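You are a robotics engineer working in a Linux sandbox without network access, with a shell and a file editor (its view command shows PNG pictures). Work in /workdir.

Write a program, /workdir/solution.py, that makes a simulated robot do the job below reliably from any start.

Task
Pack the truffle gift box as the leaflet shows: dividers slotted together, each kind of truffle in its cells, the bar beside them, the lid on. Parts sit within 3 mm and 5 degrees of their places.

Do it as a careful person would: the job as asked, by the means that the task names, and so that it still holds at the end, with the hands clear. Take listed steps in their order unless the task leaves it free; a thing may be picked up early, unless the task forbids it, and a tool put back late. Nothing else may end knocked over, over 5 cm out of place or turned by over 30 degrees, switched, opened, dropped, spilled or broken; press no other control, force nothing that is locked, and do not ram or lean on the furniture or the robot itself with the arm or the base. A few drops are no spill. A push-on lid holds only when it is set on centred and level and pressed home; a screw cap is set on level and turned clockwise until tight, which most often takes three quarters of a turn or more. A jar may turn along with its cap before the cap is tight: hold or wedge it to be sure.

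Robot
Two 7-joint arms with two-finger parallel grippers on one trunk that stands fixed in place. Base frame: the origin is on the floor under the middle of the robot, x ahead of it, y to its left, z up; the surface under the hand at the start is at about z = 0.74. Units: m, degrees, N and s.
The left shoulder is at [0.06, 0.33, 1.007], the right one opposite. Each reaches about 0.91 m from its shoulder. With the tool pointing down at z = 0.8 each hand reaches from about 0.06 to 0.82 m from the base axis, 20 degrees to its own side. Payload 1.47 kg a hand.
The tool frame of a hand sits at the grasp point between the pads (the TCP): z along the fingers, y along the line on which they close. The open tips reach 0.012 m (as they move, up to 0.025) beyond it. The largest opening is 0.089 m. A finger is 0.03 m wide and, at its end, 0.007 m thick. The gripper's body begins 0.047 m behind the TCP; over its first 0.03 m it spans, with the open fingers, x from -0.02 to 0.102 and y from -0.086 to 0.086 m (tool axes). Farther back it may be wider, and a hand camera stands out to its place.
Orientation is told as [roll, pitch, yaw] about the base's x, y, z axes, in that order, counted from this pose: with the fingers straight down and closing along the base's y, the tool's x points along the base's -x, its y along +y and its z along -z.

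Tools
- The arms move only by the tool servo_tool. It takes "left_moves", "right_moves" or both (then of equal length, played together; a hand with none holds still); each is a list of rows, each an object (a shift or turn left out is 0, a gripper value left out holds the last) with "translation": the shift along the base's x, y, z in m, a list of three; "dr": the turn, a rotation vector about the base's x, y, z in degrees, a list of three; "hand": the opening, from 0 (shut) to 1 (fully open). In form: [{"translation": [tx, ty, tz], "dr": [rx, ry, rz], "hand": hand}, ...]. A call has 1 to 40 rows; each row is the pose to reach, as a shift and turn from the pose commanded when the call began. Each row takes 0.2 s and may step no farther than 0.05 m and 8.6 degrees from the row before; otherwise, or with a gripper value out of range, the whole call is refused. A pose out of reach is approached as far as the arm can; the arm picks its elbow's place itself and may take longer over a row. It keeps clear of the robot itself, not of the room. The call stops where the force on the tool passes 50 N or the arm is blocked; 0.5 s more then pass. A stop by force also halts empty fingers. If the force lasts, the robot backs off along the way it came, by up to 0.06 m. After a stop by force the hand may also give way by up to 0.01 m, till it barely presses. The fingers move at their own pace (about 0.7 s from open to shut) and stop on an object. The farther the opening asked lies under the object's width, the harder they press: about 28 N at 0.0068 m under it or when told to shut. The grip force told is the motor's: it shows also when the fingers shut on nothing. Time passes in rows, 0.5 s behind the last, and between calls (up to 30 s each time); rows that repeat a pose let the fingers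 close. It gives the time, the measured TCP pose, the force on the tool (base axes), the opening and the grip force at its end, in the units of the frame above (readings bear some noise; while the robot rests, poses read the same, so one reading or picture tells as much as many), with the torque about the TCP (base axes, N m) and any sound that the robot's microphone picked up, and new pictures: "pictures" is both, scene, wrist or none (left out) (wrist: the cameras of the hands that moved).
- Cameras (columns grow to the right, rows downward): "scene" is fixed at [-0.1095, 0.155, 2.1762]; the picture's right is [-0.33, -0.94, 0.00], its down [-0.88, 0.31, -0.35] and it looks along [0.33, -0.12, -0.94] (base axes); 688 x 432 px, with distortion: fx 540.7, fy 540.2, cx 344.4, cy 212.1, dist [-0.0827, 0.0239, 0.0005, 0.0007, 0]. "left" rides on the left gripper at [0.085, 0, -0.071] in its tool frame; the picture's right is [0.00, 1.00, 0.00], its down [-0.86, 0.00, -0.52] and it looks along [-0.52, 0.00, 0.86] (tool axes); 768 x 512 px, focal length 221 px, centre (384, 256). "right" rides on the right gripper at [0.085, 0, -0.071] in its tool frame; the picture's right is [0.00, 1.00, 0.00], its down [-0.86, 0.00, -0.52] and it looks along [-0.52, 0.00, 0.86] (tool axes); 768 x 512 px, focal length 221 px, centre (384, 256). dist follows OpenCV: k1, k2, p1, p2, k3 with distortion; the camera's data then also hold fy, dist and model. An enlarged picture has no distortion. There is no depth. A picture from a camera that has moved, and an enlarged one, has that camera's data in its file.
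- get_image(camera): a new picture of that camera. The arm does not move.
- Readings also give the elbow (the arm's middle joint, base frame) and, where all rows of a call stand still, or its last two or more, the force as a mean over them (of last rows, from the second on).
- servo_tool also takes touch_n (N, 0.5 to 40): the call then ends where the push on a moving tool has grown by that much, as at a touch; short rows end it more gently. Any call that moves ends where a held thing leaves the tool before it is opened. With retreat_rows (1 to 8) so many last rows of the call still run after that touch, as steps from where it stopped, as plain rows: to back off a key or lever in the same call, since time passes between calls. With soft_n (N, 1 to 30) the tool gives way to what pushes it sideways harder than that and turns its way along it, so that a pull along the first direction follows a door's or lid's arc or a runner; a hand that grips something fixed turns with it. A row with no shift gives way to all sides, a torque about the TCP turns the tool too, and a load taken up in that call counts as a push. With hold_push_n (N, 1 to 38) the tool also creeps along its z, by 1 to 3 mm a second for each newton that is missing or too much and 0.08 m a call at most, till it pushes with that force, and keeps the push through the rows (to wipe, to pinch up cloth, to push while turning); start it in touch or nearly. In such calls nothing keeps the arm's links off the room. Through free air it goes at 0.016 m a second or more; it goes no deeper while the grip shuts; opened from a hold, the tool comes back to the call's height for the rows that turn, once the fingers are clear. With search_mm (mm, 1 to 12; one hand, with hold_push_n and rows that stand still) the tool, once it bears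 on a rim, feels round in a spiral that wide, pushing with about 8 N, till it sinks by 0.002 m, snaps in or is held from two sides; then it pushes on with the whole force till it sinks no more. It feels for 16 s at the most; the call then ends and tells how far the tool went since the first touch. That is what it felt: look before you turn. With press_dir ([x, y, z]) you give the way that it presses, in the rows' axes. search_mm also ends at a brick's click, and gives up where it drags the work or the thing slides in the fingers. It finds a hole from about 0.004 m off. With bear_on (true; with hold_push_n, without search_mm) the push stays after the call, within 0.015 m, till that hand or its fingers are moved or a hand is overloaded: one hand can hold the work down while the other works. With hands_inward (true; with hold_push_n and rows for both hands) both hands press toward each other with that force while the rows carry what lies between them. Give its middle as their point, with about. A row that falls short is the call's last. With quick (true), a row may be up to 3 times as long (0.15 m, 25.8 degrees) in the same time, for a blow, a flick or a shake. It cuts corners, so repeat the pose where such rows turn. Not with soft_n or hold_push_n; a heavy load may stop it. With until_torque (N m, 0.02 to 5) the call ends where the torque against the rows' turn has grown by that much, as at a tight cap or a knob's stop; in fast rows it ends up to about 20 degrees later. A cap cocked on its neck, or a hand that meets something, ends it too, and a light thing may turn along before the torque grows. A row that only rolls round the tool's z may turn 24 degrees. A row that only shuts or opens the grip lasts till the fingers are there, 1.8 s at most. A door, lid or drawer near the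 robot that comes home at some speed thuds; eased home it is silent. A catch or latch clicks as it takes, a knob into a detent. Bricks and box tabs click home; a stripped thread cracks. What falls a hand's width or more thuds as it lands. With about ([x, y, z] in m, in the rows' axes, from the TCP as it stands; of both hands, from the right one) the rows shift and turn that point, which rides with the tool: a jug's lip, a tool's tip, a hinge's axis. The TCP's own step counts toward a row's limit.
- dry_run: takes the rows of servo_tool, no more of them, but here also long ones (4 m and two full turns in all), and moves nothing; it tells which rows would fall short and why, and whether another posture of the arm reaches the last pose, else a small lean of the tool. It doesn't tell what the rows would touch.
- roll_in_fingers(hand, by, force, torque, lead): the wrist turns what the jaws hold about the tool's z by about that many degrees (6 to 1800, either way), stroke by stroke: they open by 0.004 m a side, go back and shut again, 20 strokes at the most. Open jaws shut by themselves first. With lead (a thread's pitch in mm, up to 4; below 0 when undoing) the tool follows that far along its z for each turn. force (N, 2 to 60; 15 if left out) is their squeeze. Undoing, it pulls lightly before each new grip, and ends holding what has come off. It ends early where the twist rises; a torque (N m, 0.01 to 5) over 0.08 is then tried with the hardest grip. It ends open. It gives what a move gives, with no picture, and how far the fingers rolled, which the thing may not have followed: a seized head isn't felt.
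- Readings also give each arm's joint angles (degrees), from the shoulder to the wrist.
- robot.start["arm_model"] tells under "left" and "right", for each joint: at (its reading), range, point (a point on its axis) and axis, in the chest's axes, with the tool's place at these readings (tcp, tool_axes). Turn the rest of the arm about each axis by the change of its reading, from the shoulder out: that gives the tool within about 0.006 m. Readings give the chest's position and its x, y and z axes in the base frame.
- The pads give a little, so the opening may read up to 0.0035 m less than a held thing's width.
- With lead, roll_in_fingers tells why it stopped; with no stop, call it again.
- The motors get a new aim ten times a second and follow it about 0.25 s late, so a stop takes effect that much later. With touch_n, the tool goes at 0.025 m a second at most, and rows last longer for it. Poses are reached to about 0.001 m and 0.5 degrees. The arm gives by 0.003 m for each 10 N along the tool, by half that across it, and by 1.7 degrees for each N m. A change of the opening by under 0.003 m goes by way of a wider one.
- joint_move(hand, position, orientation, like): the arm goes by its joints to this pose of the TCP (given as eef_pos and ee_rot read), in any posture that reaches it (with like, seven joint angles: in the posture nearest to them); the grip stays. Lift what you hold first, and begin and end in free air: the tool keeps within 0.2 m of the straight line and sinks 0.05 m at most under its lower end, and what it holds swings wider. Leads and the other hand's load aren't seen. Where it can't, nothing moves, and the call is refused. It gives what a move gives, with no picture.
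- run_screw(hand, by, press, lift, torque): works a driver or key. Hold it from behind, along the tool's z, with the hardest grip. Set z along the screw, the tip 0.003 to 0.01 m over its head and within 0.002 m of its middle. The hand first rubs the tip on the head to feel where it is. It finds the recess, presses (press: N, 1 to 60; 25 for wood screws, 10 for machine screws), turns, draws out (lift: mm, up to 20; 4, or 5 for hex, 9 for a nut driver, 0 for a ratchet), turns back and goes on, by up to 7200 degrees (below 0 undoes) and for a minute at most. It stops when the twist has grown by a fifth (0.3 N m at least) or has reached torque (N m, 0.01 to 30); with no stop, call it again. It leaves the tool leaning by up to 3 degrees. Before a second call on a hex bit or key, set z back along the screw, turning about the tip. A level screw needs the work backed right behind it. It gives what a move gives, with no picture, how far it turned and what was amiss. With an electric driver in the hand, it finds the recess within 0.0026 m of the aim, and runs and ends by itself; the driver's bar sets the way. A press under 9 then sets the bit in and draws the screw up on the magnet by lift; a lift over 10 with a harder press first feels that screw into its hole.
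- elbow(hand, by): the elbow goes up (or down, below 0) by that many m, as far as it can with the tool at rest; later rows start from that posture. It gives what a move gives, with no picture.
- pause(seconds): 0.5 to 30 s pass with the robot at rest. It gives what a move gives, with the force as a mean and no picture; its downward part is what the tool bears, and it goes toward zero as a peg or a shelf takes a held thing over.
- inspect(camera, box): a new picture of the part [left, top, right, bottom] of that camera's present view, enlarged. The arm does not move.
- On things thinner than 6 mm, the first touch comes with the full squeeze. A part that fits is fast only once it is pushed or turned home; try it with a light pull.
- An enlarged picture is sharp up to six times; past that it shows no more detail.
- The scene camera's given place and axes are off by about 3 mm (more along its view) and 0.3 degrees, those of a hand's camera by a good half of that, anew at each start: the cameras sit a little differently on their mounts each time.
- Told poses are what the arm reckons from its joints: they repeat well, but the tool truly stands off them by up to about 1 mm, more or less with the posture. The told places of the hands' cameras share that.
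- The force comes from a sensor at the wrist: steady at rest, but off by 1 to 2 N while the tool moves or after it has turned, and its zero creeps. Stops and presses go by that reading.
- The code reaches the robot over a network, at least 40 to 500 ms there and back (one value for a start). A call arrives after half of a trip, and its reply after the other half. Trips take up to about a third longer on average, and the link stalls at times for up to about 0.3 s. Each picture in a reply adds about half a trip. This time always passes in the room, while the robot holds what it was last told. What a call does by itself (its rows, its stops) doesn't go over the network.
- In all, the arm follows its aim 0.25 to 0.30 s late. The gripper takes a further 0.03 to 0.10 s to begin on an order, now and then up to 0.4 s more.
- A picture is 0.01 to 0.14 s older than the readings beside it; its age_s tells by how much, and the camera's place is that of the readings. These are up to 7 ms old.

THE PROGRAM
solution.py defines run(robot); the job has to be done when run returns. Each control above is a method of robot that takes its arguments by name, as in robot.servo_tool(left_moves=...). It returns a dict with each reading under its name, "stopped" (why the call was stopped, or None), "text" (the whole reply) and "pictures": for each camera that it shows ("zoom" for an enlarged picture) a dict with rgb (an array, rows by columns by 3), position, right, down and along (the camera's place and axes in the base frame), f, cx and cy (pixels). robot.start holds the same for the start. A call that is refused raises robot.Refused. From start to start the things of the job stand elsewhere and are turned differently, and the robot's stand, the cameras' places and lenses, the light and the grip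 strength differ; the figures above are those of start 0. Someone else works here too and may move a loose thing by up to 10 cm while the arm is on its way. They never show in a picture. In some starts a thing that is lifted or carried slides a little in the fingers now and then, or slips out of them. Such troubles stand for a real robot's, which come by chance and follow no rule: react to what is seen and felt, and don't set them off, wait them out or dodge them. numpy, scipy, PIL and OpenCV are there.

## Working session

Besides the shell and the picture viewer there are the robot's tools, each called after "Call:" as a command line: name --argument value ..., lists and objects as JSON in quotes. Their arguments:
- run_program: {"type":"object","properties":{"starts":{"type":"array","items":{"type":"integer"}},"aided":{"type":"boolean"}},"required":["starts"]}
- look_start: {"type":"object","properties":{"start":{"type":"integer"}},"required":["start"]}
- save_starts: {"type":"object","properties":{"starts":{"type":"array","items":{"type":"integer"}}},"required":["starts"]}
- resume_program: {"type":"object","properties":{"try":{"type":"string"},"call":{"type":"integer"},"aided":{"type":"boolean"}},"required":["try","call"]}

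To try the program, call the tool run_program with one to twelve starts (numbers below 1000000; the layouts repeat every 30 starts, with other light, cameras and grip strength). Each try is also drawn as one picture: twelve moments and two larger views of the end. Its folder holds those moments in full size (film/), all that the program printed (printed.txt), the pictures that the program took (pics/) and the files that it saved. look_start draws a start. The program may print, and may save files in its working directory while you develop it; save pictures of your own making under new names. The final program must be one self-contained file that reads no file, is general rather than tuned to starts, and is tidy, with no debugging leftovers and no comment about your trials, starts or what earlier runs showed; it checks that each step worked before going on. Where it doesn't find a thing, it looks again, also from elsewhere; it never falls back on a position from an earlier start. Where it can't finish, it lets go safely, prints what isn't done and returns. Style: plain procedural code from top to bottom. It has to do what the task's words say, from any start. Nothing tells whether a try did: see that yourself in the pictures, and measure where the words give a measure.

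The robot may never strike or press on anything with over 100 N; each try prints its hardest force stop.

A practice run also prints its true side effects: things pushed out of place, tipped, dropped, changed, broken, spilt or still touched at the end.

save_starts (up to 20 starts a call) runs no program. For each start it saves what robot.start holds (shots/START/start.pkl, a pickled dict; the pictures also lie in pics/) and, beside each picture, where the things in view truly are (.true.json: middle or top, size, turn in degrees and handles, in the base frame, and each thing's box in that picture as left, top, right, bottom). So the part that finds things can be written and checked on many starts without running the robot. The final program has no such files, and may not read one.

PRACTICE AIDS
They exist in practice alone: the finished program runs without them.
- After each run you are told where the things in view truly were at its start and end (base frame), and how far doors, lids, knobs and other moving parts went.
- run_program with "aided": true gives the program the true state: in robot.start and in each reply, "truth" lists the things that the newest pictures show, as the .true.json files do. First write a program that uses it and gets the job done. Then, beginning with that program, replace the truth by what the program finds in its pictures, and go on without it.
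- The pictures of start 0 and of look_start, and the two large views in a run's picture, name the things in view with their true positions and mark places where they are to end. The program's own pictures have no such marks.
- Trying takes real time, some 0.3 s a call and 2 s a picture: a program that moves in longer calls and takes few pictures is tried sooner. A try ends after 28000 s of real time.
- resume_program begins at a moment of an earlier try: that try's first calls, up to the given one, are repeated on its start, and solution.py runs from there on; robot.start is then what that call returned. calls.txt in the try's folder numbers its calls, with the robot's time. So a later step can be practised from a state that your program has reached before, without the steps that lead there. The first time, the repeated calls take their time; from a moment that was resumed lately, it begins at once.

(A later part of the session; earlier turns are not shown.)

```bash
cd /workdir && cat parts/30_vision.py parts/32_edges.py parts/36_fallen.py
```

```text
# ---------------------------------------------------------------- pictures

def make_view(hand, picture, hands):
    told = pose(np.column_stack([picture['right'], picture['down'], picture['along']]), picture['position'])
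    return SimpleNamespace(hand=hand, rgb=np.asarray(picture['rgb'], np.float32), f=picture['f'], hands=hands,
                           centre=np.array([picture['cx'], picture['cy']]) - 0.5,
                           camera=told @ state.mount[hand], shares=None)


def project(view, points):
    seen = apply(inv(view.camera), points)
    return seen[..., :2] / np.maximum(seen[..., 2:], 1e-3) * view.f + view.centre


def rays(view, pixels):
    flat = (pixels - view.centre) / view.f
    return np.concatenate([flat, np.ones_like(flat[..., :1])], -1) @ view.camera[:3, :3].T


def sample(image, pixels):
    """The image's values at these pixels, zero outside it."""
    flat = np.clip(pixels, -9, 9999).astype(np.float32).reshape(-1, 2)
    padded = np.resize(flat, (len(flat) // 1000 + 1, 1000, 2))
    values = cv2.remap(image, padded, None, cv2.INTER_LINEAR).reshape(-1, *image.shape[2:])
    return values[:len(flat)].reshape(*pixels.shape[:-1], *image.shape[2:])


def cast(things, origin, directions):
    """For each ray, the depth and the colour of the first cuboid that it meets."""
    depth = np.full(len(directions), np.inf)
    colour = np.full(len(directions), NEUTRAL)
    for item in things:
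        start = apply(inv(item.frame), origin)
        along = (directions @ item.frame[:3, :3]).T
        rate = 1 / np.where(abs(along) < 1e-9, 1e-9, along)
        for b in item.blocks:
            low, high = (b[0:6:2] - start)[:, None] * rate, (b[1:6:2] - start)[:, None] * rate
            near, far = np.minimum(low, high).max(0), np.maximum(low, high).min(0)
            first = (near > 0.01) & (near < far) & (near < depth)
            depth[first], colour[first] = near[first], b[6]
    return depth, colour


def covered(view, things, colours=range(PURPLE, HIDDEN + 1), within=np.inf):
    """A mask, a little too large, of the pixels in which these things should show one of these colours."""
    height, width = view.rgb.shape[:2]
    pixels = np.dstack(np.meshgrid(np.arange(2, width, 4), np.arange(2, height, 4))).astype(float)
    depth, colour = cast(things, view.camera[:3, 3], rays(view, pixels.reshape(-1, 2)))
    mask = (np.isin(colour, colours) & (depth < within)).reshape(pixels.shape[:2]).astype(np.float32)
    return cv2.resize(cv2.dilate(mask, np.ones((3, 3))), (width, height))


def open_pixels(view, covers=()):
    return 1 - covered(view, view.hands + list(covers))


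def tints(rgb):
    level = np.log(np.maximum(rgb, 0) + 8)
    return np.stack([level[..., 0] - level[..., 1], level[..., 2] - level[..., 1], level.mean(-1)], -1)


def white_of(views):
    """The tint of the bright, unclipped pixels: table, leaflet and wall."""
    rgb = np.vstack([view.rgb[::4, ::4].reshape(-1, 3) for view in views])
    every = tints(rgb)
    unclipped = every[rgb.max(1) < 250]
    bright = unclipped[unclipped[:, 2] > np.percentile(unclipped[:, 2], 60)]
    return np.float32([*np.median(bright[:, :2], 0), np.percentile(every[:, 2], 80)])


def shares(view):
    """For each colour, a picture of how likely each pixel is to show it; wood counts as gold."""
    if view.shares is None:
        found = tints(cv2.GaussianBlur(view.rgb, (0, 0), 0.8)) - state.white[view.hand]
        unshaded = found + SHADE * np.clip(found[..., 2:], -0.8, 0)
        likely = np.array([np.exp(-0.5 * ((((unshaded if i in (NEUTRAL, COCONUT) else found) - c[:3]) / c[3:]) ** 2).sum(-1))
                           for i, c in enumerate(COLOURS[:WOOD])])
        view.shares = likely / (likely.sum(0) + 0.003)
    return view.shares


# ---------------------------------------------------------------- rough search on a plan of the table

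PLAN_STEP = 0.003
PLAN = np.dstack(np.meshgrid(np.arange(0.15, 1.0, PLAN_STEP), np.arange(-0.65, 0.85, PLAN_STEP), indexing='ij'))


def marks(weight, height, blocks):
    """Areas of a thing that show one colour (or do not, with a weight below zero) at a height in mm."""
    return SimpleNamespace(weight=weight, height=height / 1000, blocks=blocks, colour=blocks[0][6])


def leaflet_marks(weight, up, across, half_width, colour):
    lean = np.radians(LEAFLET_LEAN)
    behind = up * np.sin(lean)
    return marks(weight, up * np.cos(lean),
                 [block((behind - 7, behind + 7), (y - half_width, y + half_width), 0, colour) for y in across])


LEAFLET_MARKS = ([leaflet_marks(-1, up, (-153, -51, 51, 153), 28, NEUTRAL) for up in (129, 216)]
                 + [leaflet_marks(1, up, (-205, -102, 0, 102, 205), 5, NEUTRAL) for up in (129, 216)]
                 + [leaflet_marks(1, 46, (-175, -79), 3, PURPLE), leaflet_marks(0.5, 216, (153,), 25, PURPLE),
                    leaflet_marks(1, 46, (-192, -50, 90), 8, NEUTRAL)])
BOX_MARKS = [marks(-1, 10, [block(110, 68, 0, NEUTRAL)]), marks(1, 10, [block((94, 111), 58, 0, ORANGE)]),
             marks(1, 22, ring((113, 71), (117, 75), 0, GOLD)),
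             marks(1, 10, ring((128, 86), (140, 98), 0, NEUTRAL))]
LID_MARKS = [marks(2, 36, ring((107, 67), (120, 78), 0, PURPLE)), marks(-1, 30, [block(90, 50, 0, PURPLE)]),
             marks(1, 39, [block(5, 75, 0, GOLD)]), marks(-1, 20, ring((132, 90), (145, 103), 0, PURPLE))]
BAR_MARKS = [marks(1, 22, [block(58, 8, 0, ORANGE)]), marks(-1, 15, ring((65, 16), (80, 30), 0, ORANGE))]


def rack_marks(indices):
    ends = [[b[0], b[1], b[2] - 0.002, b[3] + 0.002, 0, 0, GOLD] for b in racked(indices)]
    outside = [[s * 0.064, s * b[1], *b[2:]] for b in ends for s in (-1, 1)]
    return [marks(1, 10, [block(58, 92, 0, GOLD)]), marks(1, 15, outside or [block(58, 92, 0, GOLD)]),
            marks(-1, 10, [block(60, (100 * s, 115 * s), 0, GOLD) for s in (-1, 1)]
                  + [block((80 * s, 100 * s), (-90, 20), 0, GOLD) for s in (-1, 1)])]


def plan_of(views, masks, images, height):
    """The mean of the views' images over the plan's grid at one height; zero where none sees it."""
    points = np.dstack([PLAN, np.full(PLAN.shape[:2], TABLE + height)])
    total, count = 0, 1e-3
    for view, mask, image in zip(views, masks, images):
        both = sample(np.dstack([image * mask, mask]), project(view, points))
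        total, count = total + both[..., 0], count + both[..., 1]
    return total / count


def search(views, pattern, yaws, covers=()):
    """The level pose on the table where the marks agree best with the views, and a score up to 1."""
    masks = [open_pixels(view, covers) for view in views]
    plans = [plan_of(views, masks, [2 * shares(view)[m.colour] - 1 for view in views], m.height) for m in pattern]
    reach = int(max(np.hypot(*np.abs(b[:4]).reshape(2, 2).max(1)) for m in pattern for b in m.blocks) / PLAN_STEP) + 1
    offsets = np.dstack(np.mgrid[-reach:reach + 1, -reach:reach + 1]) * PLAN_STEP
    best = (-np.inf, None)
    for yaw in yaws:
        x, y = np.moveaxis(offsets @ turn('z', yaw)[:2, :2], -1, 0)
        total = 0
        for m, plan in zip(pattern, plans):
            kernel = sum((x >= min(b[:2])) & (x <= max(b[:2])) & (y >= b[2]) & (y <= b[3]) for b in m.blocks)
            total = total + m.weight * cv2.filter2D(plan, -1, kernel / kernel.sum(), borderType=cv2.BORDER_CONSTANT)
        score = total.max() / sum(abs(m.weight) for m in pattern)
        if score > best[0]:
            best = (score, shift(*PLAN[np.unravel_index(total.argmax(), total.shape)], TABLE) @ turn('z', yaw))
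    return best


# ---------------------------------------------------------------- exact poses from edges

# How far a pose may be off: three shifts in mm and three turns in degrees.
SPREAD = np.array([0.001] * 3 + [np.radians(1)] * 3)
ON_TABLE = SPREAD * [10, 10, 1, 0.25, 0.25, 5]
WOBBLE = SPREAD * [0.4, 0.4, 0.4, 0.05, 0.05, 0.05]
ROUGH_MOUNT = SPREAD * [2.5, 2.5, 2.5, 0.3, 0.3, 0.3]


def edge_points(blocks):
    """Points along the edges of the cuboids, and the way each edge runs."""
    points, ways = [], []
    for b, axis in itertools.product(blocks, range(3)):
        ranges = [b[0:2], b[2:4], b[4:6]]
        low, high = ranges[axis]
        if b[6] != HIDDEN and high - low > 0.0025:
            count = max(3, int((high - low) / 0.003))
            ranges[axis] = low + (high - low) * (np.arange(count) + 1) / (count + 1)
            points += itertools.product(*ranges)
            ways += [np.eye(3)[axis]] * 4 * count
    return np.array(points), np.array(ways)


def visible_edges(view, item, others, reach):
    """The edge points that should show between two colours, with a step across and along each in pixels."""
    points, ways = edge_points(item.blocks)
    pixels = project(view, apply(item.frame, points))
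    along = unit(project(view, apply(item.frame, points + 1e-4 * ways)) - pixels)
    depth = apply(inv(view.camera) @ item.frame, points)[:, 2]
    inside = (depth > 0.03) & (pixels > 8).all(1) & (pixels < np.subtract(view.rgb.shape[1::-1], 8)).all(1)
    points, pixels, along, depth = points[inside], pixels[inside], along[inside], depth[inside]
    across = along @ [[0, 1], [-1, 0]] * np.maximum(1, reach / 8 * view.f / depth)[:, None]
    probes = pixels[:, None] + np.array([-2.7, -0.1, 0.1, 2.7])[:, None] * across[:, None]
    hit, colour = cast([item] + others + view.hands, view.camera[:3, 3], rays(view, probes.reshape(-1, 2)))
    hit, colour = hit.reshape(-1, 4), colour.reshape(-1, 4)
    contrast = COLOURS[colour[:, 2] % HIDDEN, :2] - COLOURS[colour[:, 1] % HIDDEN, :2]
    shows = ((abs(hit[:, 1:3].min(1) - depth) < 0.002) & (colour != HIDDEN).all(1) & (norm(contrast, axis=1) > 0.15)
             & (colour[:, 0] == colour[:, 1]) & (colour[:, 2] == colour[:, 3]))
    return points[shows], pixels[shows], across[shows], along[shows], depth[shows], contrast[shows]


def find_edges(view, item, others, reach):
    """Edge points of the thing, the planes through the camera in which they are seen, and how many were due."""
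    points, pixels, across, along, depth, contrast = visible_edges(view, item, others, reach)
    if not len(points):
        return points, points, 0
    steps = np.arange(-22, 23) / 2
    line = pixels[:, None] + steps[:, None] * across[:, None]
    profile = np.mean([sample(view.rgb, line + k * along[:, None]) for k in range(-2, 3)], 0)
    window = [profile[:, 6 + k:len(steps) - 6 + k] for k in range(-6, 7)]
    before, after = np.mean(window[:3], 0), np.mean(window[-3:], 0)
    mismatch = norm((tints(after) - tints(before))[..., :2] - contrast[:, None], axis=2) / norm(contrast, axis=1)[:, None]
    change = unit(after - before)
    strength = ((window[8] - window[4]) * change).sum(2) * np.clip(1.5 * (0.85 - mismatch), 0, 1)
    metres = steps[6:-6] * (norm(across, axis=1) * depth / view.f)[:, None]
    best = np.arange(len(points)), (strength * np.exp(-0.5 * (metres / reach) ** 2)).argmax(1)
    rise = np.array([((w - before) * change).sum(2)[best] for w in window[2:11]])
    fine = 2 - 0.5 * (rise[1:] + rise[:-1]).sum(0) / 2 / (norm(after - before, axis=2)[best] + 1e-6)
    good = (strength[best] > 3) & (abs(fine) < 1)
    seen = pixels + (steps[6:-6][best[1]] + fine)[:, None] * across
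    planes = unit(np.cross(rays(view, seen), rays(view, seen + along))) @ view.camera[:3, :3]
    return points[good], planes[good], len(points)


def fit(views, item, spread=ON_TABLE, reach=0.008, mount_spread=0 * SPREAD):
    """Moves the thing, and a little the cameras, until its edges lie on those in the pictures.

    The first camera stays as told, so the pose is exact for the arm as it stood then.
    Returns the share of the edges that agree.
    """
    if spread is ON_TABLE:
        item.frame = shift(*item.frame[:2, 3], TABLE) @ turn('z', heading(item.frame[:3, 0]))
    others = [other for other in state.things if other is not item]
    spreads = np.concatenate([spread, mount_spread, 0 * WOBBLE] + [WOBBLE] * (len(views) - 1)) + 1e-8
    if mount_spread.any():
        spreads[12:18] = WOBBLE
    total = np.zeros(len(spreads))
    while True:
        edges = [find_edges(view, item, others, reach) for view in views]
        for _ in range(5):
            normal, pull, agreeing = np.diag(spreads ** -2.0), total / spreads ** 2, 0
            for i, (view, (points, planes, _)) in enumerate(zip(views, edges)):
                relative = inv(view.camera) @ item.frame
                seen, facing = apply(relative, points), planes @ relative[:3, :3]
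                error = (seen * planes).sum(1)
                slope = np.zeros((len(points), len(spreads)))
                slope[:, :6] = np.hstack([facing, np.cross(points, facing)])
                slope[:, 6:12] = slope[:, 12 + 6 * i:18 + 6 * i] = -np.hstack([planes, np.cross(seen, planes)])
                noise = np.hypot(0.0002, 0.7 * seen[:, 2] / view.f)
                weight = 1 / (1 + (error / np.maximum(reach / 3, 0.6 * noise)) ** 2) / noise ** 2 / (1 + len(points) / 60)
                normal, pull = normal + slope.T @ (weight[:, None] * slope), pull + slope.T @ (weight * error)
                agreeing += (abs(error) < 0.0003 + noise).sum()
            step = -np.linalg.solve(normal, pull)
            total += step
            item.frame = item.frame @ twist(step[:6])
            for i, view in enumerate(views):
                view.camera = view.camera @ twist(step[6:12] + step[12 + 6 * i:18 + 6 * i])
        reach /= 2
        if reach < 0.0004:
            state.mount[views[0].hand] = state.mount[views[0].hand] @ twist(total[6:12])
            return agreeing / max(20, sum(due for _, _, due in edges))


# ---------------------------------------------------------------- fallen things in pictures

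def colour_votes(view, item):
    """1 where the thing's colour shows unaccounted for, 0 where other things account for it, -1 where it is absent."""
    others = [other for other in state.things if other is not item and other.name not in ('leaflet', 'wall')]
    seen = shares(view)[item.colour]
    if item.colour == GOLD:
        tint = tints(cv2.GaussianBlur(view.rgb, (0, 0), 1.2)) - state.white[view.hand]
        woody = np.degrees(np.arctan2(tint[..., 0], -tint[..., 1])) > GOLD_HUE
        seen = seen * (1 - woody * open_pixels(view, [state.box]))
    votes = (seen * (2 - covered(view, others, [item.colour, HIDDEN])) - 1) * open_pixels(view, named('leaflet'))
    return cv2.GaussianBlur(np.float32(votes), (0, 0), 1.2)


def fit_colour(views, item):
    """Finds a thing that may lie any way by its colour; returns the shares of it that the views show, added up."""
    chance, corners = np.random.default_rng(0), corners_of(item.blocks)
    middle, size = (corners.min(0) + corners.max(0)) / 2, np.ptp(corners, axis=0)
    inner = [np.add(b, [0.0007, -0.0007] * 3 + [0]) for b in item.blocks if b[6] == item.colour]
    points = chance.permutation(surface_points(inner))[:150] - middle
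    votes = [colour_votes(view, item) for view in views]
    layers = [np.dstack([PLAN, np.full(PLAN.shape[:2], TABLE + height)]) for height in np.arange(0.002, 0.05, 0.006)]
    seeds = np.vstack([layer[sum(sample(vote, project(view, layer)) for view, vote in zip(views, votes)) > 0.7]
                       for layer in layers])
    if not len(seeds):
        return 0
    rolls = 15 if item.name == 'lid' else 180
    turns = Rotation.from_euler('xyz', chance.uniform(-1, 1, (6000, 3)) * [rolls, 15, 180], degrees=True).as_matrix()
    places = chance.choice(seeds, 6000) - np.einsum('nij,nj->ni', turns, chance.choice(points, 6000))
    for spread in np.geomspace(1, 0.02, 30):
        spots = points @ turns.transpose(0, 2, 1) + places[:, None]
        seen = np.array([sample(vote, project(view, spots)).mean(1) for view, vote in zip(views, votes)])
        sights = np.array([unit(places - view.camera[:3, 3]) for view in views])
        areas = abs(np.einsum('vni,nij->vnj', sights, turns)) @ unit(1 / size)
        sunk = np.maximum(0, TABLE - spots[..., 2].min(1))
        best = np.argsort(200 * sunk - (seen * areas).sum(0))[:150]
        score, item.frame = seen[:, best[0]].sum(), pose(turns[best[0]], places[best[0]]) @ shift(*-middle)
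        parents = np.tile(best, 6)
        steps = chance.normal(0, spread, (len(parents), 6)) * [0.02, 0.006, 0.006, np.radians(rolls) / 6, 0.1, 0.1]
        steps[:len(best)] = 0
        places = places[parents] + np.einsum('nij,nj->ni', turns[parents], steps[:, :3])
        turns = turns[parents] @ Rotation.from_rotvec(steps[:, 3:]).as_matrix()
    return score


def turn_right_way(views, item):
    """Of the four ways in which a cuboid fills its outline, takes that in which its notches or letters show best."""
    half = shift(z=item.blocks[0][5] / 2)
    frames = [item.frame @ half @ flip @ inv(half) for flip in (np.eye(4), *(turn(axis, 180) for axis in 'xyz'))]
    along = np.arange(-14, 15)[:, None, None] * [0.0005, 0, 0]
    contrasts = np.zeros((4, 13))
    for view, (i, frame) in itertools.product(views, enumerate(frames)):
        profile = sample(tints(cv2.GaussianBlur(view.rgb, (0, 0), 1.2)), project(view, apply(frame, item.signs + along)))
        steps = [norm(profile[8:21] - beside, axis=2) for beside in (profile[:13], profile[16:])]
        contrasts[i] += np.sqrt(np.minimum(*steps)).mean(1)
    item.frame = frames[contrasts.max(1).argmax()]
    return contrasts.max(1)
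```

```bash
cd /workdir && cat parts/20_motion.py parts/25_routes.py parts/40_looking.py
```

```text
# ---------------------------------------------------------------- moving the arms

HANDS = ('left', 'right')
OTHER = {'left': 'right', 'right': 'left'}
SHOULDER = {'left': np.array([0.06, 0.33, 1.007]), 'right': np.array([0.06, -0.33, 1.007])}
FULL_OPENING = 0.0888
FINGER_ROOM = 0.011


def reading(hand, name):
    return np.array(state.reply[f'{hand}_{name}'])


def width(hand):
    return float(reading(hand, 'width'))


def tool(hand):
    axes = Rotation.from_euler('xyz', reading(hand, 'ee_rot'), degrees=True).as_matrix()
    return pose(axes @ DOWN, reading(hand, 'eef_pos'))


def gripper(hand):
    return thing('hand', tool(hand), gripper_blocks(width(hand)))


def bearing(hand, place):
    return heading(place - SHOULDER[hand])


def yaw_and_lean(frame):
    lean = lean_to(-frame[:3, 2])
    upright = Rotation.from_rotvec(-lean).as_matrix() @ frame[:3, :3] @ DOWN
    return heading(upright[:, 0]), lean


def wrist_angle(hand, frame):
    """The tool's yaw counted from one stop of the last joint; the other stop is near 360."""
    return (yaw_and_lean(frame)[0] - bearing(hand, frame[:3, 3])) % 360


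def within_reach(hand, frame):
    along = frame[:3, 2]
    arm = frame[:3, 3] - 0.247 * along - SHOULDER[hand]
    stretch = np.hypot(arm @ along, norm(np.cross(arm, along)) - 0.076)
    return 0.12 < stretch < 0.64 and frame[0, 3] > 0.22 and 25 < wrist_angle(hand, frame) < 335


def effort(hand, start, goal):
    """How much turning, in degrees, the way between two tool poses takes."""
    leaning = np.degrees(norm(yaw_and_lean(goal)[1] - yaw_and_lean(start)[1]))
    return abs(wrist_angle(hand, goal) - wrist_angle(hand, start)) + leaning


def path(hand, start, goal, step):
    """Poses along the straight line, turning the way that keeps the last joint off its stops."""
    lean0, lean1 = yaw_and_lean(start)[1], yaw_and_lean(goal)[1]
    wrist0, wrist1 = wrist_angle(hand, start), wrist_angle(hand, goal)
    swing = wrap(bearing(hand, goal[:3, 3]) - bearing(hand, start[:3, 3]))
    turning = np.hypot(wrist1 - wrist0 + swing, np.degrees(norm(lean1 - lean0)))
    count = int(max(norm(goal[:3, 3] - start[:3, 3]) / step, turning / 7.5)) + 1
    poses = []
    for part in np.arange(1, count + 1) / count:
        axes = Rotation.from_rotvec(lean0 + part * (lean1 - lean0)).as_matrix()
        yaw = yaw_and_lean(start)[0] + part * (wrist1 - wrist0 + swing)
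        poses.append(pose(axes, start[:3, 3] + part * (goal[:3, 3] - start[:3, 3])) @ tool_at((0, 0, 0), yaw))
    return poses


def rows_for(hand, poses):
    start, rows, last = state.aim[hand], [], np.zeros(3)
    for p in poses:
        turned = Rotation.from_matrix(p[:3, :3] @ start[:3, :3].T).as_rotvec(degrees=True)
        last = min(turned, turned - 360 * unit(turned), key=lambda option: norm(option - last))
        rows.append({'translation': (p[:3, 3] - start[:3, 3]).tolist(), 'dr': last.tolist()})
    return rows


def servo(hand, poses, opening=None, **options):
    """Plays the poses and keeps track of the commanded one; True if the last was reached."""
    rows, start, aim = rows_for(hand, poses), state.aim[hand][:3, 3], poses[-1].copy()
    if opening is not None:
        for row in rows:
            row['hand'] = float(np.clip(opening / FULL_OPENING, 0, 1))
    state.reply = state.robot.servo_tool(**{hand + '_moves': rows}, **options)
    now = tool(hand)
    if state.reply['stopped']:
        line = unit(aim[:3, 3] - start)
        aim[:3, 3] = start + line * (line @ (now[:3, 3] - start))
    elif norm(aim[:3, 3] - start) > 0.1:
        aim[:3, 3] += 0.25 * (now[:3, 3] - aim[:3, 3])
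    distance, angle = difference(now, aim)
    on_course = distance < 0.004 and angle < 2.5
    state.aim[hand] = aim if on_course else now
    for holder, held in state.held.items():
        if held:
            held.frame = tool(holder) @ held.grip
            if reading(holder, 'grip_force') < 1.5 or width(holder) < 0.001:
                state.held[holder] = None
                held.frame[:3, 3] = (held.frame[:3, 3] + held.taken_at) / 2
                set_fingers(holder, width(holder) + FINGER_ROOM)
                raise Dropped(held)
    return on_course and not state.reply['stopped']


def play(hand, poses, opening=None, **options):
    poses = poses + poses[-1:]
    return all(servo(hand, poses[first:first + 36], opening, **options) for first in range(0, len(poses), 36))


def move(hand, goal, step=0.015, **options):
    return play(hand, path(hand, state.aim[hand], goal, step), **options)


def set_fingers(hand, opening):
    servo(hand, [state.aim[hand]] * 2, opening)
    return width(hand)


def can_follow(hand, poses):
    rows = rows_for(hand, poses)[::-1][::1 + len(poses) // 30][::-1]
    return 'every row is in reach' in state.robot.dry_run(**{hand + '_moves': rows})['text']


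def take_posture(hand, goal):
    """Goes to a pose in free air with the elbow up, in the plane of the arm; False if the joints find no way."""
    joint = wrist_angle(hand, goal) - 180
    swing = bearing(hand, goal[:3, 3])
    like = [-swing, -15, 0, 110, 0, 80, joint] if hand == 'left' else [swing, -15, 0, 110, 0, 80, -joint]
    angles = Rotation.from_matrix(goal[:3, :3] @ DOWN).as_euler('xyz', degrees=True)
    try:
        state.reply = state.robot.joint_move(hand=hand, position=goal[:3, 3].tolist(),
                                             orientation=angles.tolist(), like=[float(j) for j in like])
    except state.robot.Refused:
        return False
    state.aim[hand] = tool(hand)
    return True


# ---------------------------------------------------------------- keeping clear of things

def surface_points(blocks):
    points = []
    for b in blocks:
        sizes = np.subtract(b[1:6:2], b[0:6:2])
        counts = (sizes / max(0.006, 0.4 * sizes.min())).astype(int) + 2
        grid = np.indices(counts).reshape(3, -1).T / (counts - 1)
        points.append(b[0:6:2] + sizes * grid[(grid % 1 == 0).any(1)])
    return np.vstack(points)


def outline_of(hand, opening=None):
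    """Points on the gripper, in the tool's frame."""
    return surface_points(gripper_blocks(width(hand) if opening is None else opening))


def laden_outline(hand, opening):
    """Points on the gripper, at the wider of its present opening and this one, and on what it holds."""
    points, held = outline_of(hand, max(width(hand), opening or 0)), state.held[hand]
    return np.vstack([points, apply(held.grip, surface_points(held.blocks))]) if held else points


def obstacles(hand, but=()):
    things = [item for item in state.things if all(item is not other for other in (state.held[hand], *but))]
    return things + [gripper(OTHER[hand])]


def clearance(frame, outline, things, floor=TABLE):
    """The least gap, up to 0.05 m, between an outline at this pose and the things or the floor."""
    points = apply(frame, outline)
    gap = min(0.05, points[:, 2].min() - floor)
    for item in things:
        local, extent = apply(inv(item.frame), points), np.array(item.blocks)
        low, high = extent[:, 0:6:2], extent[:, 1:6:2]
        local = local[((local > low.min(0) - max(gap, 0)) & (local < high.max(0) + max(gap, 0))).all(1)]
        if len(local) and item.name == 'truffle':
            gap = min(gap, norm(local, axis=1).min() - CUP_RIM[0])
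        elif len(local):
            beyond = np.maximum(low - local[:, None], local[:, None] - high)
            extra = 0.03 if item.name == 'hand' else 0
            gap = min(gap, (norm(np.maximum(beyond, 0), axis=2) + np.minimum(beyond.max(2), 0)).min() - extra)
    return gap


def routes(hand, start, goal):
    """Ways between two tool poses: straight, then higher and nearer the robot; a load stays over the table."""
    yield path(hand, start, goal, 0.035)
    nearest = named('wall')[0].frame[0, 3] - TABLE_DEPTH + 0.08 if state.held[hand] else 0.28
    for back, lift in sorted(itertools.product((0, 0.06, 0.13, 0.2, 0.3), (0, 0.03, 0.07, 0.15, 0.25)), key=sum):
        corners = [start.copy(), goal.copy()]
        for corner in corners:
            corner[0, 3] = min(corner[0, 3], max(nearest, start[0, 3] - back, goal[0, 3] - back))
            corner[2, 3] = max(start[2, 3], goal[2, 3]) + lift
        if all(within_reach(hand, corner) for corner in corners):
            stops = [start] + corners + [goal]
            yield [p for a, b in zip(stops, stops[1:]) for p in path(hand, a, b, 0.035)]


def room_at(frame, outline, things):
    """The gap to the things, and the height over anything that may have been moved since it was seen."""
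    return np.array([clearance(frame, outline, things), apply(frame, outline)[:, 2].min() - TABLE - 0.045])


def follow_route(hand, goal, opening=None, then=()):
    """Goes to a pose by a clear way; False if there is none. The poses in `then` must be in reach from there."""
    start, things = state.aim[hand], obstacles(hand)
    outline, opening = laden_outline(hand, opening), None if state.held[hand] else opening
    ends = [(end[:3, 3], room_at(end, outline, things)) for end in (start, goal)]
    refusals = 0
    for margin, poses in itertools.product((0.02, 0.004), routes(hand, start, goal)):
        near_ends = [[room - 0.0015 + 0.25 * max(0, norm(p[:3, 3] - end) - 0.012) for end, room in ends] for p in poses]
        needed = np.minimum(margin, np.min(near_ends, 1))
        if all((room_at(p, outline, things) > need).all() for p, need in zip(poses, needed)):
            if can_follow(hand, poses + list(then)):
                return play(hand, poses, opening)
            refusals += 1
            if refusals == 3:
                break
    return False


def untwist(hand):
    """Gives the arm its plain posture high over the table: far out if the upper arm leans forward, else near."""
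    for out in (0.2, 0) if reading(hand, 'joint angles')[1] > 0 else (0, 0.2):
        start, goal = state.aim[hand], shift(out) @ PARKING[hand]
        if not follow_route(hand, goal):
            lift = max(0, min(0.12, goal[2, 3] - start[2, 3])) * UP
            way = np.vstack([np.linspace(0, lift, 6), np.linspace(lift, goal[:3, 3] - start[:3, 3], 30)])
            play(hand, [shift(*step) @ start for step in way])
        if state.aim[hand][2, 3] > TABLE + 0.3 and take_posture(hand, goal):
            return


def travel(hand, goal, opening=None, then=()):
    """Follows a route; an arm that has wound up is untwisted first, or with a load only if it finds no way."""
    if state.watching == hand:
        state.watching = None
    joints = reading(hand, 'joint angles')
    if abs(joints[2]) > 60 or abs(joints[4]) > 100 or joints[5] < 0:
        if state.held[hand] and follow_route(hand, goal, opening, then):
            return True
        untwist(hand)
    return follow_route(hand, goal, opening, then)


# ---------------------------------------------------------------- looking

CUBE = corners_of([block(1000, 1000, 1000, HIDDEN)])
WIDE_SIDES = ([-0.08, 0.08, 0.33], [-0.08, -0.08, 0.33])
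NEAR_SIDES = ([-0.07, -0.05, 0.24], [-0.03, 0.06, 0.22])
PARKING = {'left': tool_at((0.38, 0.47, 1.12), 270), 'right': tool_at((0.38, -0.42, 1.12), 270)}
SURVEY = {'left': [tool_at((0.55, 0.45, 1.15), 270), tool_at((0.52, 0.22, 1.15), 270)],
          'right': [tool_at((0.46, -0.22, 1.15), 340), tool_at((0.62, -0.22, 1.15), 340),
                    tool_at((0.52, 0.02, 1.15), 0)]}


def take_view(hand, window):
    picture = state.robot.inspect(camera=hand, box=[int(edge) for edge in window])['pictures']['zoom']
    return make_view(hand, picture, [gripper(h) for h in HANDS])


def snap(hand, points):
    """A picture enlarged to these points."""
    lens = state.lens[hand]
    size = np.array(lens.rgb.shape[1::-1])
    pixels = np.clip(project(lens, apply(inv(tool(hand)), points)), 0, size)
    low, high = pixels.min(0) - 6, pixels.max(0) + 6
    half = np.array([3, 2]) * int(np.clip(((high - low) / [6, 4]).max() + 1, 22, size[0] // 6))
    middle = np.clip((low + high) // 2, half, size - half)
    return take_view(hand, [*(middle - half), *(middle + half)])


def extent_of(item, margin=0.0):
    corners = corners_of(item.blocks)
    return apply(item.frame, np.where(CUBE < 0, corners.min(0) - margin, corners.max(0) + margin))


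def share_in_sight(hand, frame, points, things):
    """The share of the points that this hand's camera would see, clear of its fingers, from a tool pose."""
    eye = (frame @ state.lens[hand].camera)[:3, 3]
    x, y, z = ((points - eye) @ frame[:3, :3]).T
    depth, _ = cast(things, eye, points - eye)
    return np.mean((x < 0.28 * z) & (x > -0.68 * z) & (abs(y) < 1.1 * z) & (depth > 0.9))


def look_from(hand, points, offset, opening=None, avoid=(), yaws=None):
    """Brings the camera to about this offset from the points, and takes a picture of them."""
    middle, things, outline = points.mean(0), obstacles(hand), laden_outline(hand, opening)
    tall = [item for item in things if item.name in ('leaflet', 'hand')]
    mount = state.lens[hand].camera[:3, 3]
    homeward = unit((SHOULDER[hand] + [0.25, 0, 0] - middle) * [1, 1, 0]) + 0.5 * UP
    options = []
    if yaws is None:
        yaws = yaw_and_lean(state.aim[hand])[0] + np.arange(0, 360, 15)
    for back, pitch, yaw in itertools.product((0, 0.04, 0.08, 0.14, 0.2), (0, 15, 30, -15), yaws):
        frame = tool_at(middle + offset + back * homeward, yaw, -pitch) @ shift(*-mount)
        if within_reach(hand, frame):
            cost = effort(hand, state.aim[hand], frame) + 2 * abs(pitch) + 1500 * back
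            options.append((cost + 2500 * (1 - share_in_sight(hand, frame, points, tall)), frame))
    tried = 0
    for _, frame in sorted(options, key=lambda option: option[0]):
        if tried < 6 and clearance(frame, outline, things + list(avoid), TABLE + 0.045) > 0.02:
            tried += 1
            if travel(hand, frame, opening):
                return snap(hand, points)
    raise Stuck(f'the {hand} hand finds no place to look from')


def park(hand):
    if difference(state.aim[hand], PARKING[hand])[0] > 0.01 and not travel(hand, PARKING[hand]):
        raise Stuck(f'the {hand} hand finds no way back')


def call_hand(place, preferred):
    """The preferred hand if it reaches this place pointing down, else the nearer one; the other is parked."""
    distances = {hand: norm((place - SHOULDER[hand])[:2]) for hand in HANDS}
    hand = preferred if distances[preferred] < 0.7 else min(distances, key=distances.get)
    park(OTHER[hand])
    return hand


def survey(aside=0.0):
    """Pictures of the whole table from both hands."""
    views = []
    for hand in HANDS:
        park(OTHER[hand])
        for frame in SURVEY[hand]:
            if travel(hand, shift(aside, aside) @ frame):
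                views.append(take_view(hand, [192, 20, 576, 276]))
    return views


def look_again(item, hand):
    """Seeks a thing that is not where it was: first near there, then on the whole table."""
    around = item.frame[:3, 3] + CUBE * [0.15, 0.15, 0]
    covers = named('leaflet') + [held for held in state.held.values() if held]
    for aside in (None, 0, -0.06):
        views = [look_from(hand, around, side) for side in WIDE_SIDES] if aside is None else survey(aside)
        score, frame = search(views, item.marks, range(0, 360, 4), covers)
        if score > 0.6:
            item.frame = frame
            if fit(views, item) > 0.4:
                park(OTHER[hand])
                return
    raise Stuck(f'the {item.name} is nowhere to be seen')


def locate(item, hand):
    """Measures a thing on the table from two sides."""
    for _ in range(3):
        before = item.frame
        views = [look_from(hand, extent_of(item, 0.01), side) for side in NEAR_SIDES]
        if fit(views, item) > 0.6:
            return
        item.frame = before
        look_again(item, hand)
    raise Stuck(f'the {item.name} cannot be measured')
```

```bash
cd /workdir && cat parts/45_handling.py parts/47_mending.py
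```

```text
# ---------------------------------------------------------------- picking and placing

def backed(frame, distance):
    return frame @ shift(z=-distance)


def raised(frame, height):
    return shift(z=height) @ frame


def lower(hand, goal, force, beyond=0.0):
    """Goes to the goal, or a little beyond, unless it touches first; returns how far it stayed short."""
    way = unit(goal[:3, 3] - state.aim[hand][:3, 3])
    move(hand, shift(*beyond * way) @ goal, step=0.004, touch_n=force)
    return float((goal[:3, 3] - tool(hand)[:3, 3]) @ way)


def take_hold(hand, item):
    item.grip, item.taken_at = inv(tool(hand)) @ item.frame, item.frame[:3, 3].copy()
    state.held[hand] = item


def let_go(hand, opening):
    state.held[hand] = None
    set_fingers(hand, opening)


def approach(hand, base, grips, opening, height=0.035, floor=TABLE):
    """Brings the hand over the best of these (cost, tool pose on a thing) that is free; returns it, or None."""
    outline, things, options = outline_of(hand, opening), obstacles(hand, but=[base]), []
    ranked = [(cost + effort(hand, state.aim[hand], base.frame @ grip), grip) for cost, grip in grips
              if all(within_reach(hand, backed(base.frame @ grip, back)) for back in (0, height))]
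    for cost, grip in sorted(ranked, key=lambda option: option[0]):
        if sum(total < cost for total, _ in options) >= 12:
            break
        gaps = (clearance(backed(base.frame @ grip, back), outline, things, floor) for back in (0, 0.012, height))
        gaps = list(itertools.takewhile(lambda gap: gap > 0.0005, gaps))
        if len(gaps) == 3:
            options.append((cost + 40000 * max(0, 0.005 - min(gaps)), grip))
    for _, grip in sorted(options, key=lambda option: option[0])[:12]:
        if travel(hand, backed(base.frame @ grip, height), opening, then=[base.frame @ grip]):
            return grip
    return None


def grasp(hand, goal, thickness, beyond=0.0):
    """Goes in to a grip and shuts the fingers; True if they hold something about this thick, else it backs off."""
    opening = width(hand)
    move(hand, backed(goal, 0.02))
    if lower(hand, goal, 5, beyond) < 0.002 and 0.5 * thickness < set_fingers(hand, 0) < thickness + 0.003:
        return True
    set_fingers(hand, opening)
    move(hand, backed(goal, 0.035))
    return False


def still_there(hand, item):
    """A last look from over the grip; True if the thing has hardly moved."""
    before = item.frame
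    if fit([snap(hand, extent_of(item, 0.01))], item, reach=0.004) < 0.55:
        item.frame = before
        locate(item, hand)
        return False
    distance, angle = difference(before, item.frame)
    return distance < 0.005 and angle < 3


def pick(hand, base, grips, thickness):
    """Shuts the fingers by one of these (cost, grip) on a thing that stands on the table; True if they hold."""
    for _ in range(4):
        grip = approach(hand, base, grips, thickness + FINGER_ROOM)
        if grip is None:
            return False
        if still_there(hand, base):
            return grasp(hand, base.frame @ grip, thickness)
    return False


def seat_for(hand, seats, grip):
    """Of these seats in the box, the lowest that this grip can serve, with the least turning; or None."""
    outline, things, usable = outline_of(hand, 0.03), named('leaflet') + named('wall'), []
    for seat in seats:
        goal = state.box.frame @ seat @ grip
        if all(within_reach(hand, raised(goal, z)) for z in (0, 0.05)) and clearance(goal, outline, things, 0) > 0.005:
            usable.append((effort(hand, state.aim[hand], goal) + 200000 * seat[2, 3], seat))
    return min(usable, key=lambda option: option[0])[1] if usable else None


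def clear_of_box(hand, seat, grip, opening):
    """The seat, raised until the fingers have room to open there."""
    outline = outline_of(hand, opening)
    return next(raised(seat, z) for z in np.arange(0, 0.2, 0.0005)
                if clearance(state.box.frame @ raised(seat, z) @ grip, outline, [state.box]) > 0.0013)


def watch_box(hand, farther=0):
    """Sets the idle hand's camera where it sees the box from the side, out of the working hand's way."""
    if state.watching != hand or farther:
        offset = np.array([-0.16, (0.25 + farther) * np.sign(SHOULDER[hand][1]), 0.19])
        points = apply(state.box.frame, corners_of([block(123, 81, (0, 60), HIDDEN)]))
        room = thing('room', shift(*state.box.frame[:3, 3]), [block(185, 185 + 1000 * farther, (0, 400), HIDDEN)])
        look_from(hand, points, offset, 0.004, [room])
        state.watching = hand


def box_views(hand, points):
    """Pictures from the working and the watching hand, with the box measured in them; None if it has moved."""
    hands = [hand] + [state.watching] * (state.watching == OTHER[hand])
    views, before = [snap(h, points) for h in hands], state.box.frame
    if fit(views, state.box) > 0.5:
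        return views
    state.box.frame = before
    look_again(state.box, hand)
    return None


def view_from_above(hand, points, height):
    """A picture from straight above these points of the box, with the box measured in it."""
    for _ in range(3):
        before = state.box.frame
        view = look_from(hand, apply(before, points), height * UP)
        if fit([view], state.box, reach=0.004) > 0.45:
            return view
        state.box.frame = before
        locate(state.box, hand)
    raise Stuck('the box cannot be measured')


def line_up(hand, item, hover, spread):
    """Carries the held thing to just over a seat in the box and measures both there; returns the seat."""
    for _ in range(6):
        for farther in (0, 0.06, 0.14):
            watch_box(OTHER[hand], farther)
            seat, grip = seat_for(hand, item.seats, inv(item.grip)), inv(item.grip)
            if seat is not None and travel(hand, state.box.frame @ seat @ hover @ grip,
                                           then=[raised(state.box.frame @ seat @ grip, z) for z in (0.03, 0)]):
                break
        else:
            raise Stuck(f'there is no way to the box with the {item.name}')
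        views = box_views(hand, np.vstack([extent_of(state.box), extent_of(item, 0.01)]))
        if views and fit(views, item, spread) > 0.5:
            fit(views[:1], item, spread * [1, 1, 0, 0, 0, 1], reach=0.004)
            take_hold(hand, item)
            distance, angle = difference(item.frame, state.box.frame @ seat @ hover)
            if distance < 0.005 and angle < 2:
                return seat
    raise Stuck(f'the {item.name} cannot be lined up with the box')


def is_home(views, item, seat, spread):
    """Whether these pictures show the thing on its seat."""
    item.frame = state.box.frame @ seat
    if not views or fit(views, item, spread) < 0.5:
        return False
    distance, angle = difference(item.frame, state.box.frame @ seat)
    return distance < 0.0025 and angle < 4


def joins_box(views, item, seat, spread):
    """Whether a thing that was let go in the box is home; if so, it counts as a part of the box from now on."""
    if not is_home(views, item, seat, spread):
        return False
    forget(item)
    state.box.blocks += moved_blocks(seat, item.blocks)
    return True


# ---------------------------------------------------------------- cuboids: dividers and bar

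def thickness_of(item, side=0):
    """What lies between the fingers when they come from above (side 0) or from one of the other long sides."""
    return item.blocks[0][5] if side % 2 else 2 * item.blocks[0][3]


def is_flat(item, side):
    return thickness_of(item, side + 1) < item.depth


def feel_of(item, side):
    """How far the fingers go on past a grip on a flat side, unless they touch what the thing lies on."""
    return 0.005 if is_flat(item, side) else 0


def side_grip(item, side, along, yaw, roll=0, pitch=0):
    """A grip on a long side, with the hand rolled about the thing's length and pitched along it."""
    depth, lower_edge = item.depth, 0
    if is_flat(item, side):
        depth, lower_edge = 0.0008, thickness_of(item, side) / 2 * np.sin(np.radians(abs(roll)))
    face = shift(z=item.blocks[0][5] / 2) @ turn('x', 90 * side) @ shift(along, 0, thickness_of(item, side + 1) / 2)
    leaning = shift(z=-depth / 2) @ turn('x', roll) @ turn('y', pitch)
    return face @ leaning @ tool_at((0, 0, tip_depth(0.01) - depth / 2 - lower_edge), yaw)


def top_grips(hand, item, rolls=range(-36, 37, 2), pitches=(0,)):
    """The grips, with their costs, by which this hand can set the thing into the box."""
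    return [(60 * abs(roll) + 150 * abs(pitch) + 15000 * abs(along), side_grip(item, 0, along, yaw, roll, pitch))
            for (along, yaw), pitch in itertools.product(item.holds, pitches)
            if seat_for(hand, item.seats, side_grip(item, 0, along, yaw, 0, pitch)) is not None for roll in rolls]


def passing_grips(hand, item, side, rolls=(0,)):
    """Any grips on this side; cheaper where they leave the other hand room for a grip on the top."""
    wanted = np.array([grip[0, 3] for _, grip in top_grips(OTHER[hand], item, [0])])
    end = item.blocks[0][1]
    return [(1500 + 60 * abs(roll) + 3000 * abs(along) + 1500 * (abs(wanted - along) < 0.048).all()
             + 1500 * (abs(along) > end - 0.005), side_grip(item, side, along, yaw, roll))
            for along, yaw, roll in itertools.product(np.linspace(-end - 0.002, end + 0.002, 17), (0, 180), rolls)]


def hold_square(hand, item):
    """Takes hold of a cuboid, which the pads have centred and turned square, unless it is a card caught askew."""
    grip = inv(tool(hand)) @ item.frame
    normal = max((sign * grip[:3, k] for k in (1, 2) for sign in (-1, 1)), key=lambda axis: axis[1])
    askew = np.arccos(min(1, normal[1]))
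    caught = is_flat(item, 1) and width(hand) > 0.01 and askew > np.radians(10)
    squaring = Rotation.from_rotvec(unit(np.cross(normal, [0, 1, 0])) * askew * (not caught)).as_matrix()
    grip = shift(z=0.02) @ pose(squaring) @ shift(z=-0.02) @ grip
    item.frame = tool(hand) @ shift(y=-apply(grip, corners_of(item.blocks))[:, 1].mean()) @ grip
    take_hold(hand, item)


def meetings(giver, item, grips, opening):
    """Poses in the air where the other hand can take the held thing by one of these grips, best first."""
    taker, held, options = OTHER[giver], inv(item.grip), []
    outlines = {giver: outline_of(giver), taker: outline_of(taker, opening)}
    fingers = [thing('fingers', held, gripper_blocks(width(giver) + FINGER_ROOM))]
    things = [other for other in state.things if other is not item]
    for cost, grip in grips:
        if abs(held[:3, 2] @ grip[:3, 2]) > 0.5 or clearance(grip, outlines[taker], fingers, -1) < 0.008:
            continue
        holds = {giver: held, taker: grip}
        leftward, up = unit(holds['right'][:3, 2] - holds['left'][:3, 2]), -unit(held[:3, 2] + grip[:3, 2])
        for back, yaw in itertools.product((0.03, 0.09), range(-45, 46, 15)):
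            place = shift(state.box.frame[0, 3] - back, np.clip(state.box.frame[1, 3], -0.1, 0.1), TABLE + 0.12)
            frame = place @ turn('z', yaw) @ pose([np.cross(leftward, up), leftward, up])
            tools = {hand: frame @ holds[hand] for hand in HANDS}
            if all(within_reach(h, tools[h]) and clearance(tools[h], outlines[h], things) > 0.02 for h in HANDS):
                twisted = sum(max(0, abs(wrist_angle(hand, tools[hand]) - 180) - 120) for hand in HANDS)
                options.append((cost + 4 * abs(yaw) + 10 * twisted + 500 * back, frame, grip))
    return sorted(options, key=lambda option: option[0])


def hand_over(giver, item, side, grips):
    """Passes the held thing to the other hand, by one of these grips on this side; True if that hand has it."""
    taker, thickness = OTHER[giver], thickness_of(item, side)
    for _, frame, grip in meetings(giver, item, grips, thickness + FINGER_ROOM)[:6]:
        park(taker)
        if not (travel(giver, frame @ inv(item.grip))
                and travel(taker, backed(frame @ grip, 0.05), thickness + FINGER_ROOM, then=[frame @ grip])):
            continue
        views = [snap(hand, extent_of(item, 0.01)) for hand in (taker, giver)]
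        if fit(views, item, SPREAD * [3, 2, 2, 10, 2, 2], reach=0.006) > 0.4:
            take_hold(giver, item)
        state.held[giver] = None
        if grasp(taker, tool(giver) @ item.grip @ grip, thickness, feel_of(item, side)):
            hold_square(taker, item)
            set_fingers(giver, width(giver) + FINGER_ROOM)
            move(giver, backed(state.aim[giver], 0.07))
            return True
        state.held[giver] = item
    return False


# ---------------------------------------------------------------- picking up what has fallen

def find_fallen(hand, item):
    """Seeks a thing round where it was lost, then on the whole table, and measures it; returns the hand for it."""
    forget(item)
    around = np.append(item.frame[:2, 3], TABLE) + CUBE * [0.17, 0.17, 0]
    for aside in (None, 0, -0.06):
        park(OTHER[hand])
        views = [look_from(hand, around, side) for side in WIDE_SIDES] if aside is None else survey(aside)
        if fit_colour(views, item) > 0.25:
            hand = call_hand(item.frame[:3, 3], hand)
            across = unit(np.cross(UP, item.frame[:3, 0]))
            views = [look_from(hand, extent_of(item, 0.015), 0.19 * UP + step * across) for step in (0, -0.11, 0.11)]
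            if fit_colour(views, item) > 0.6 and fit(views, item, SPREAD * [3, 3, 3, 8, 4, 4], reach=0.006) > 0.55:
                state.things.append(item)
                if item.name != 'lid':
                    turn_right_way(views, item)
                return hand
    raise Stuck(f'a fallen {item.name} is nowhere to be seen')


def pick_cuboid(hand, item):
    """Picks up a cuboid however it lies, and passes it on till it is held by its top; returns that hand, or None."""
    upper = sorted(range(4), key=lambda side: (item.frame @ side_grip(item, side, 0, 0))[2, 2])[:2]
    for room, side in itertools.product((FINGER_ROOM, 0.005), upper):
        final = top_grips(hand, item) if side == 0 else []
        grips = final + passing_grips(hand, item, side, range(-42, 43, 6))
        grip = approach(hand, item, grips, thickness_of(item, side) + room)
        if grip is not None:
            break
    if grip is None or not grasp(hand, item.frame @ grip, thickness_of(item, side), feel_of(item, side)):
        return None
    hold_square(hand, item)
    move(hand, raised(state.aim[hand], 0.035), step=0.008)
    if any(grip is other for _, other in final):
        return hand
    for _ in range(4):
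        if hand_over(hand, item, 0, top_grips(OTHER[hand], item, [0])):
            return OTHER[hand]
        if not any(hand_over(hand, item, side, passing_grips(OTHER[hand], item, side)) for side in range(4)):
            break
        hand = OTHER[hand]
    raise Stuck(f'a fallen {item.name} cannot be turned upright')


def put_in(hand, item, pick_up, pick_again, insert):
    """Picks a part up and sets it in, and does so anew from wherever it falls or comes to sit wrong."""
    for attempt in range(8):
        try:
            if attempt:
                hand = find_fallen(hand, item)
            holder = pick_again(hand, item) if attempt else pick_up(hand, item)
            if holder and insert(holder, item):
                return
        except Dropped:
            print(f'The {item.name} slipped out of the fingers.')
    raise Stuck(f'the {item.name} cannot be brought to its place')
```

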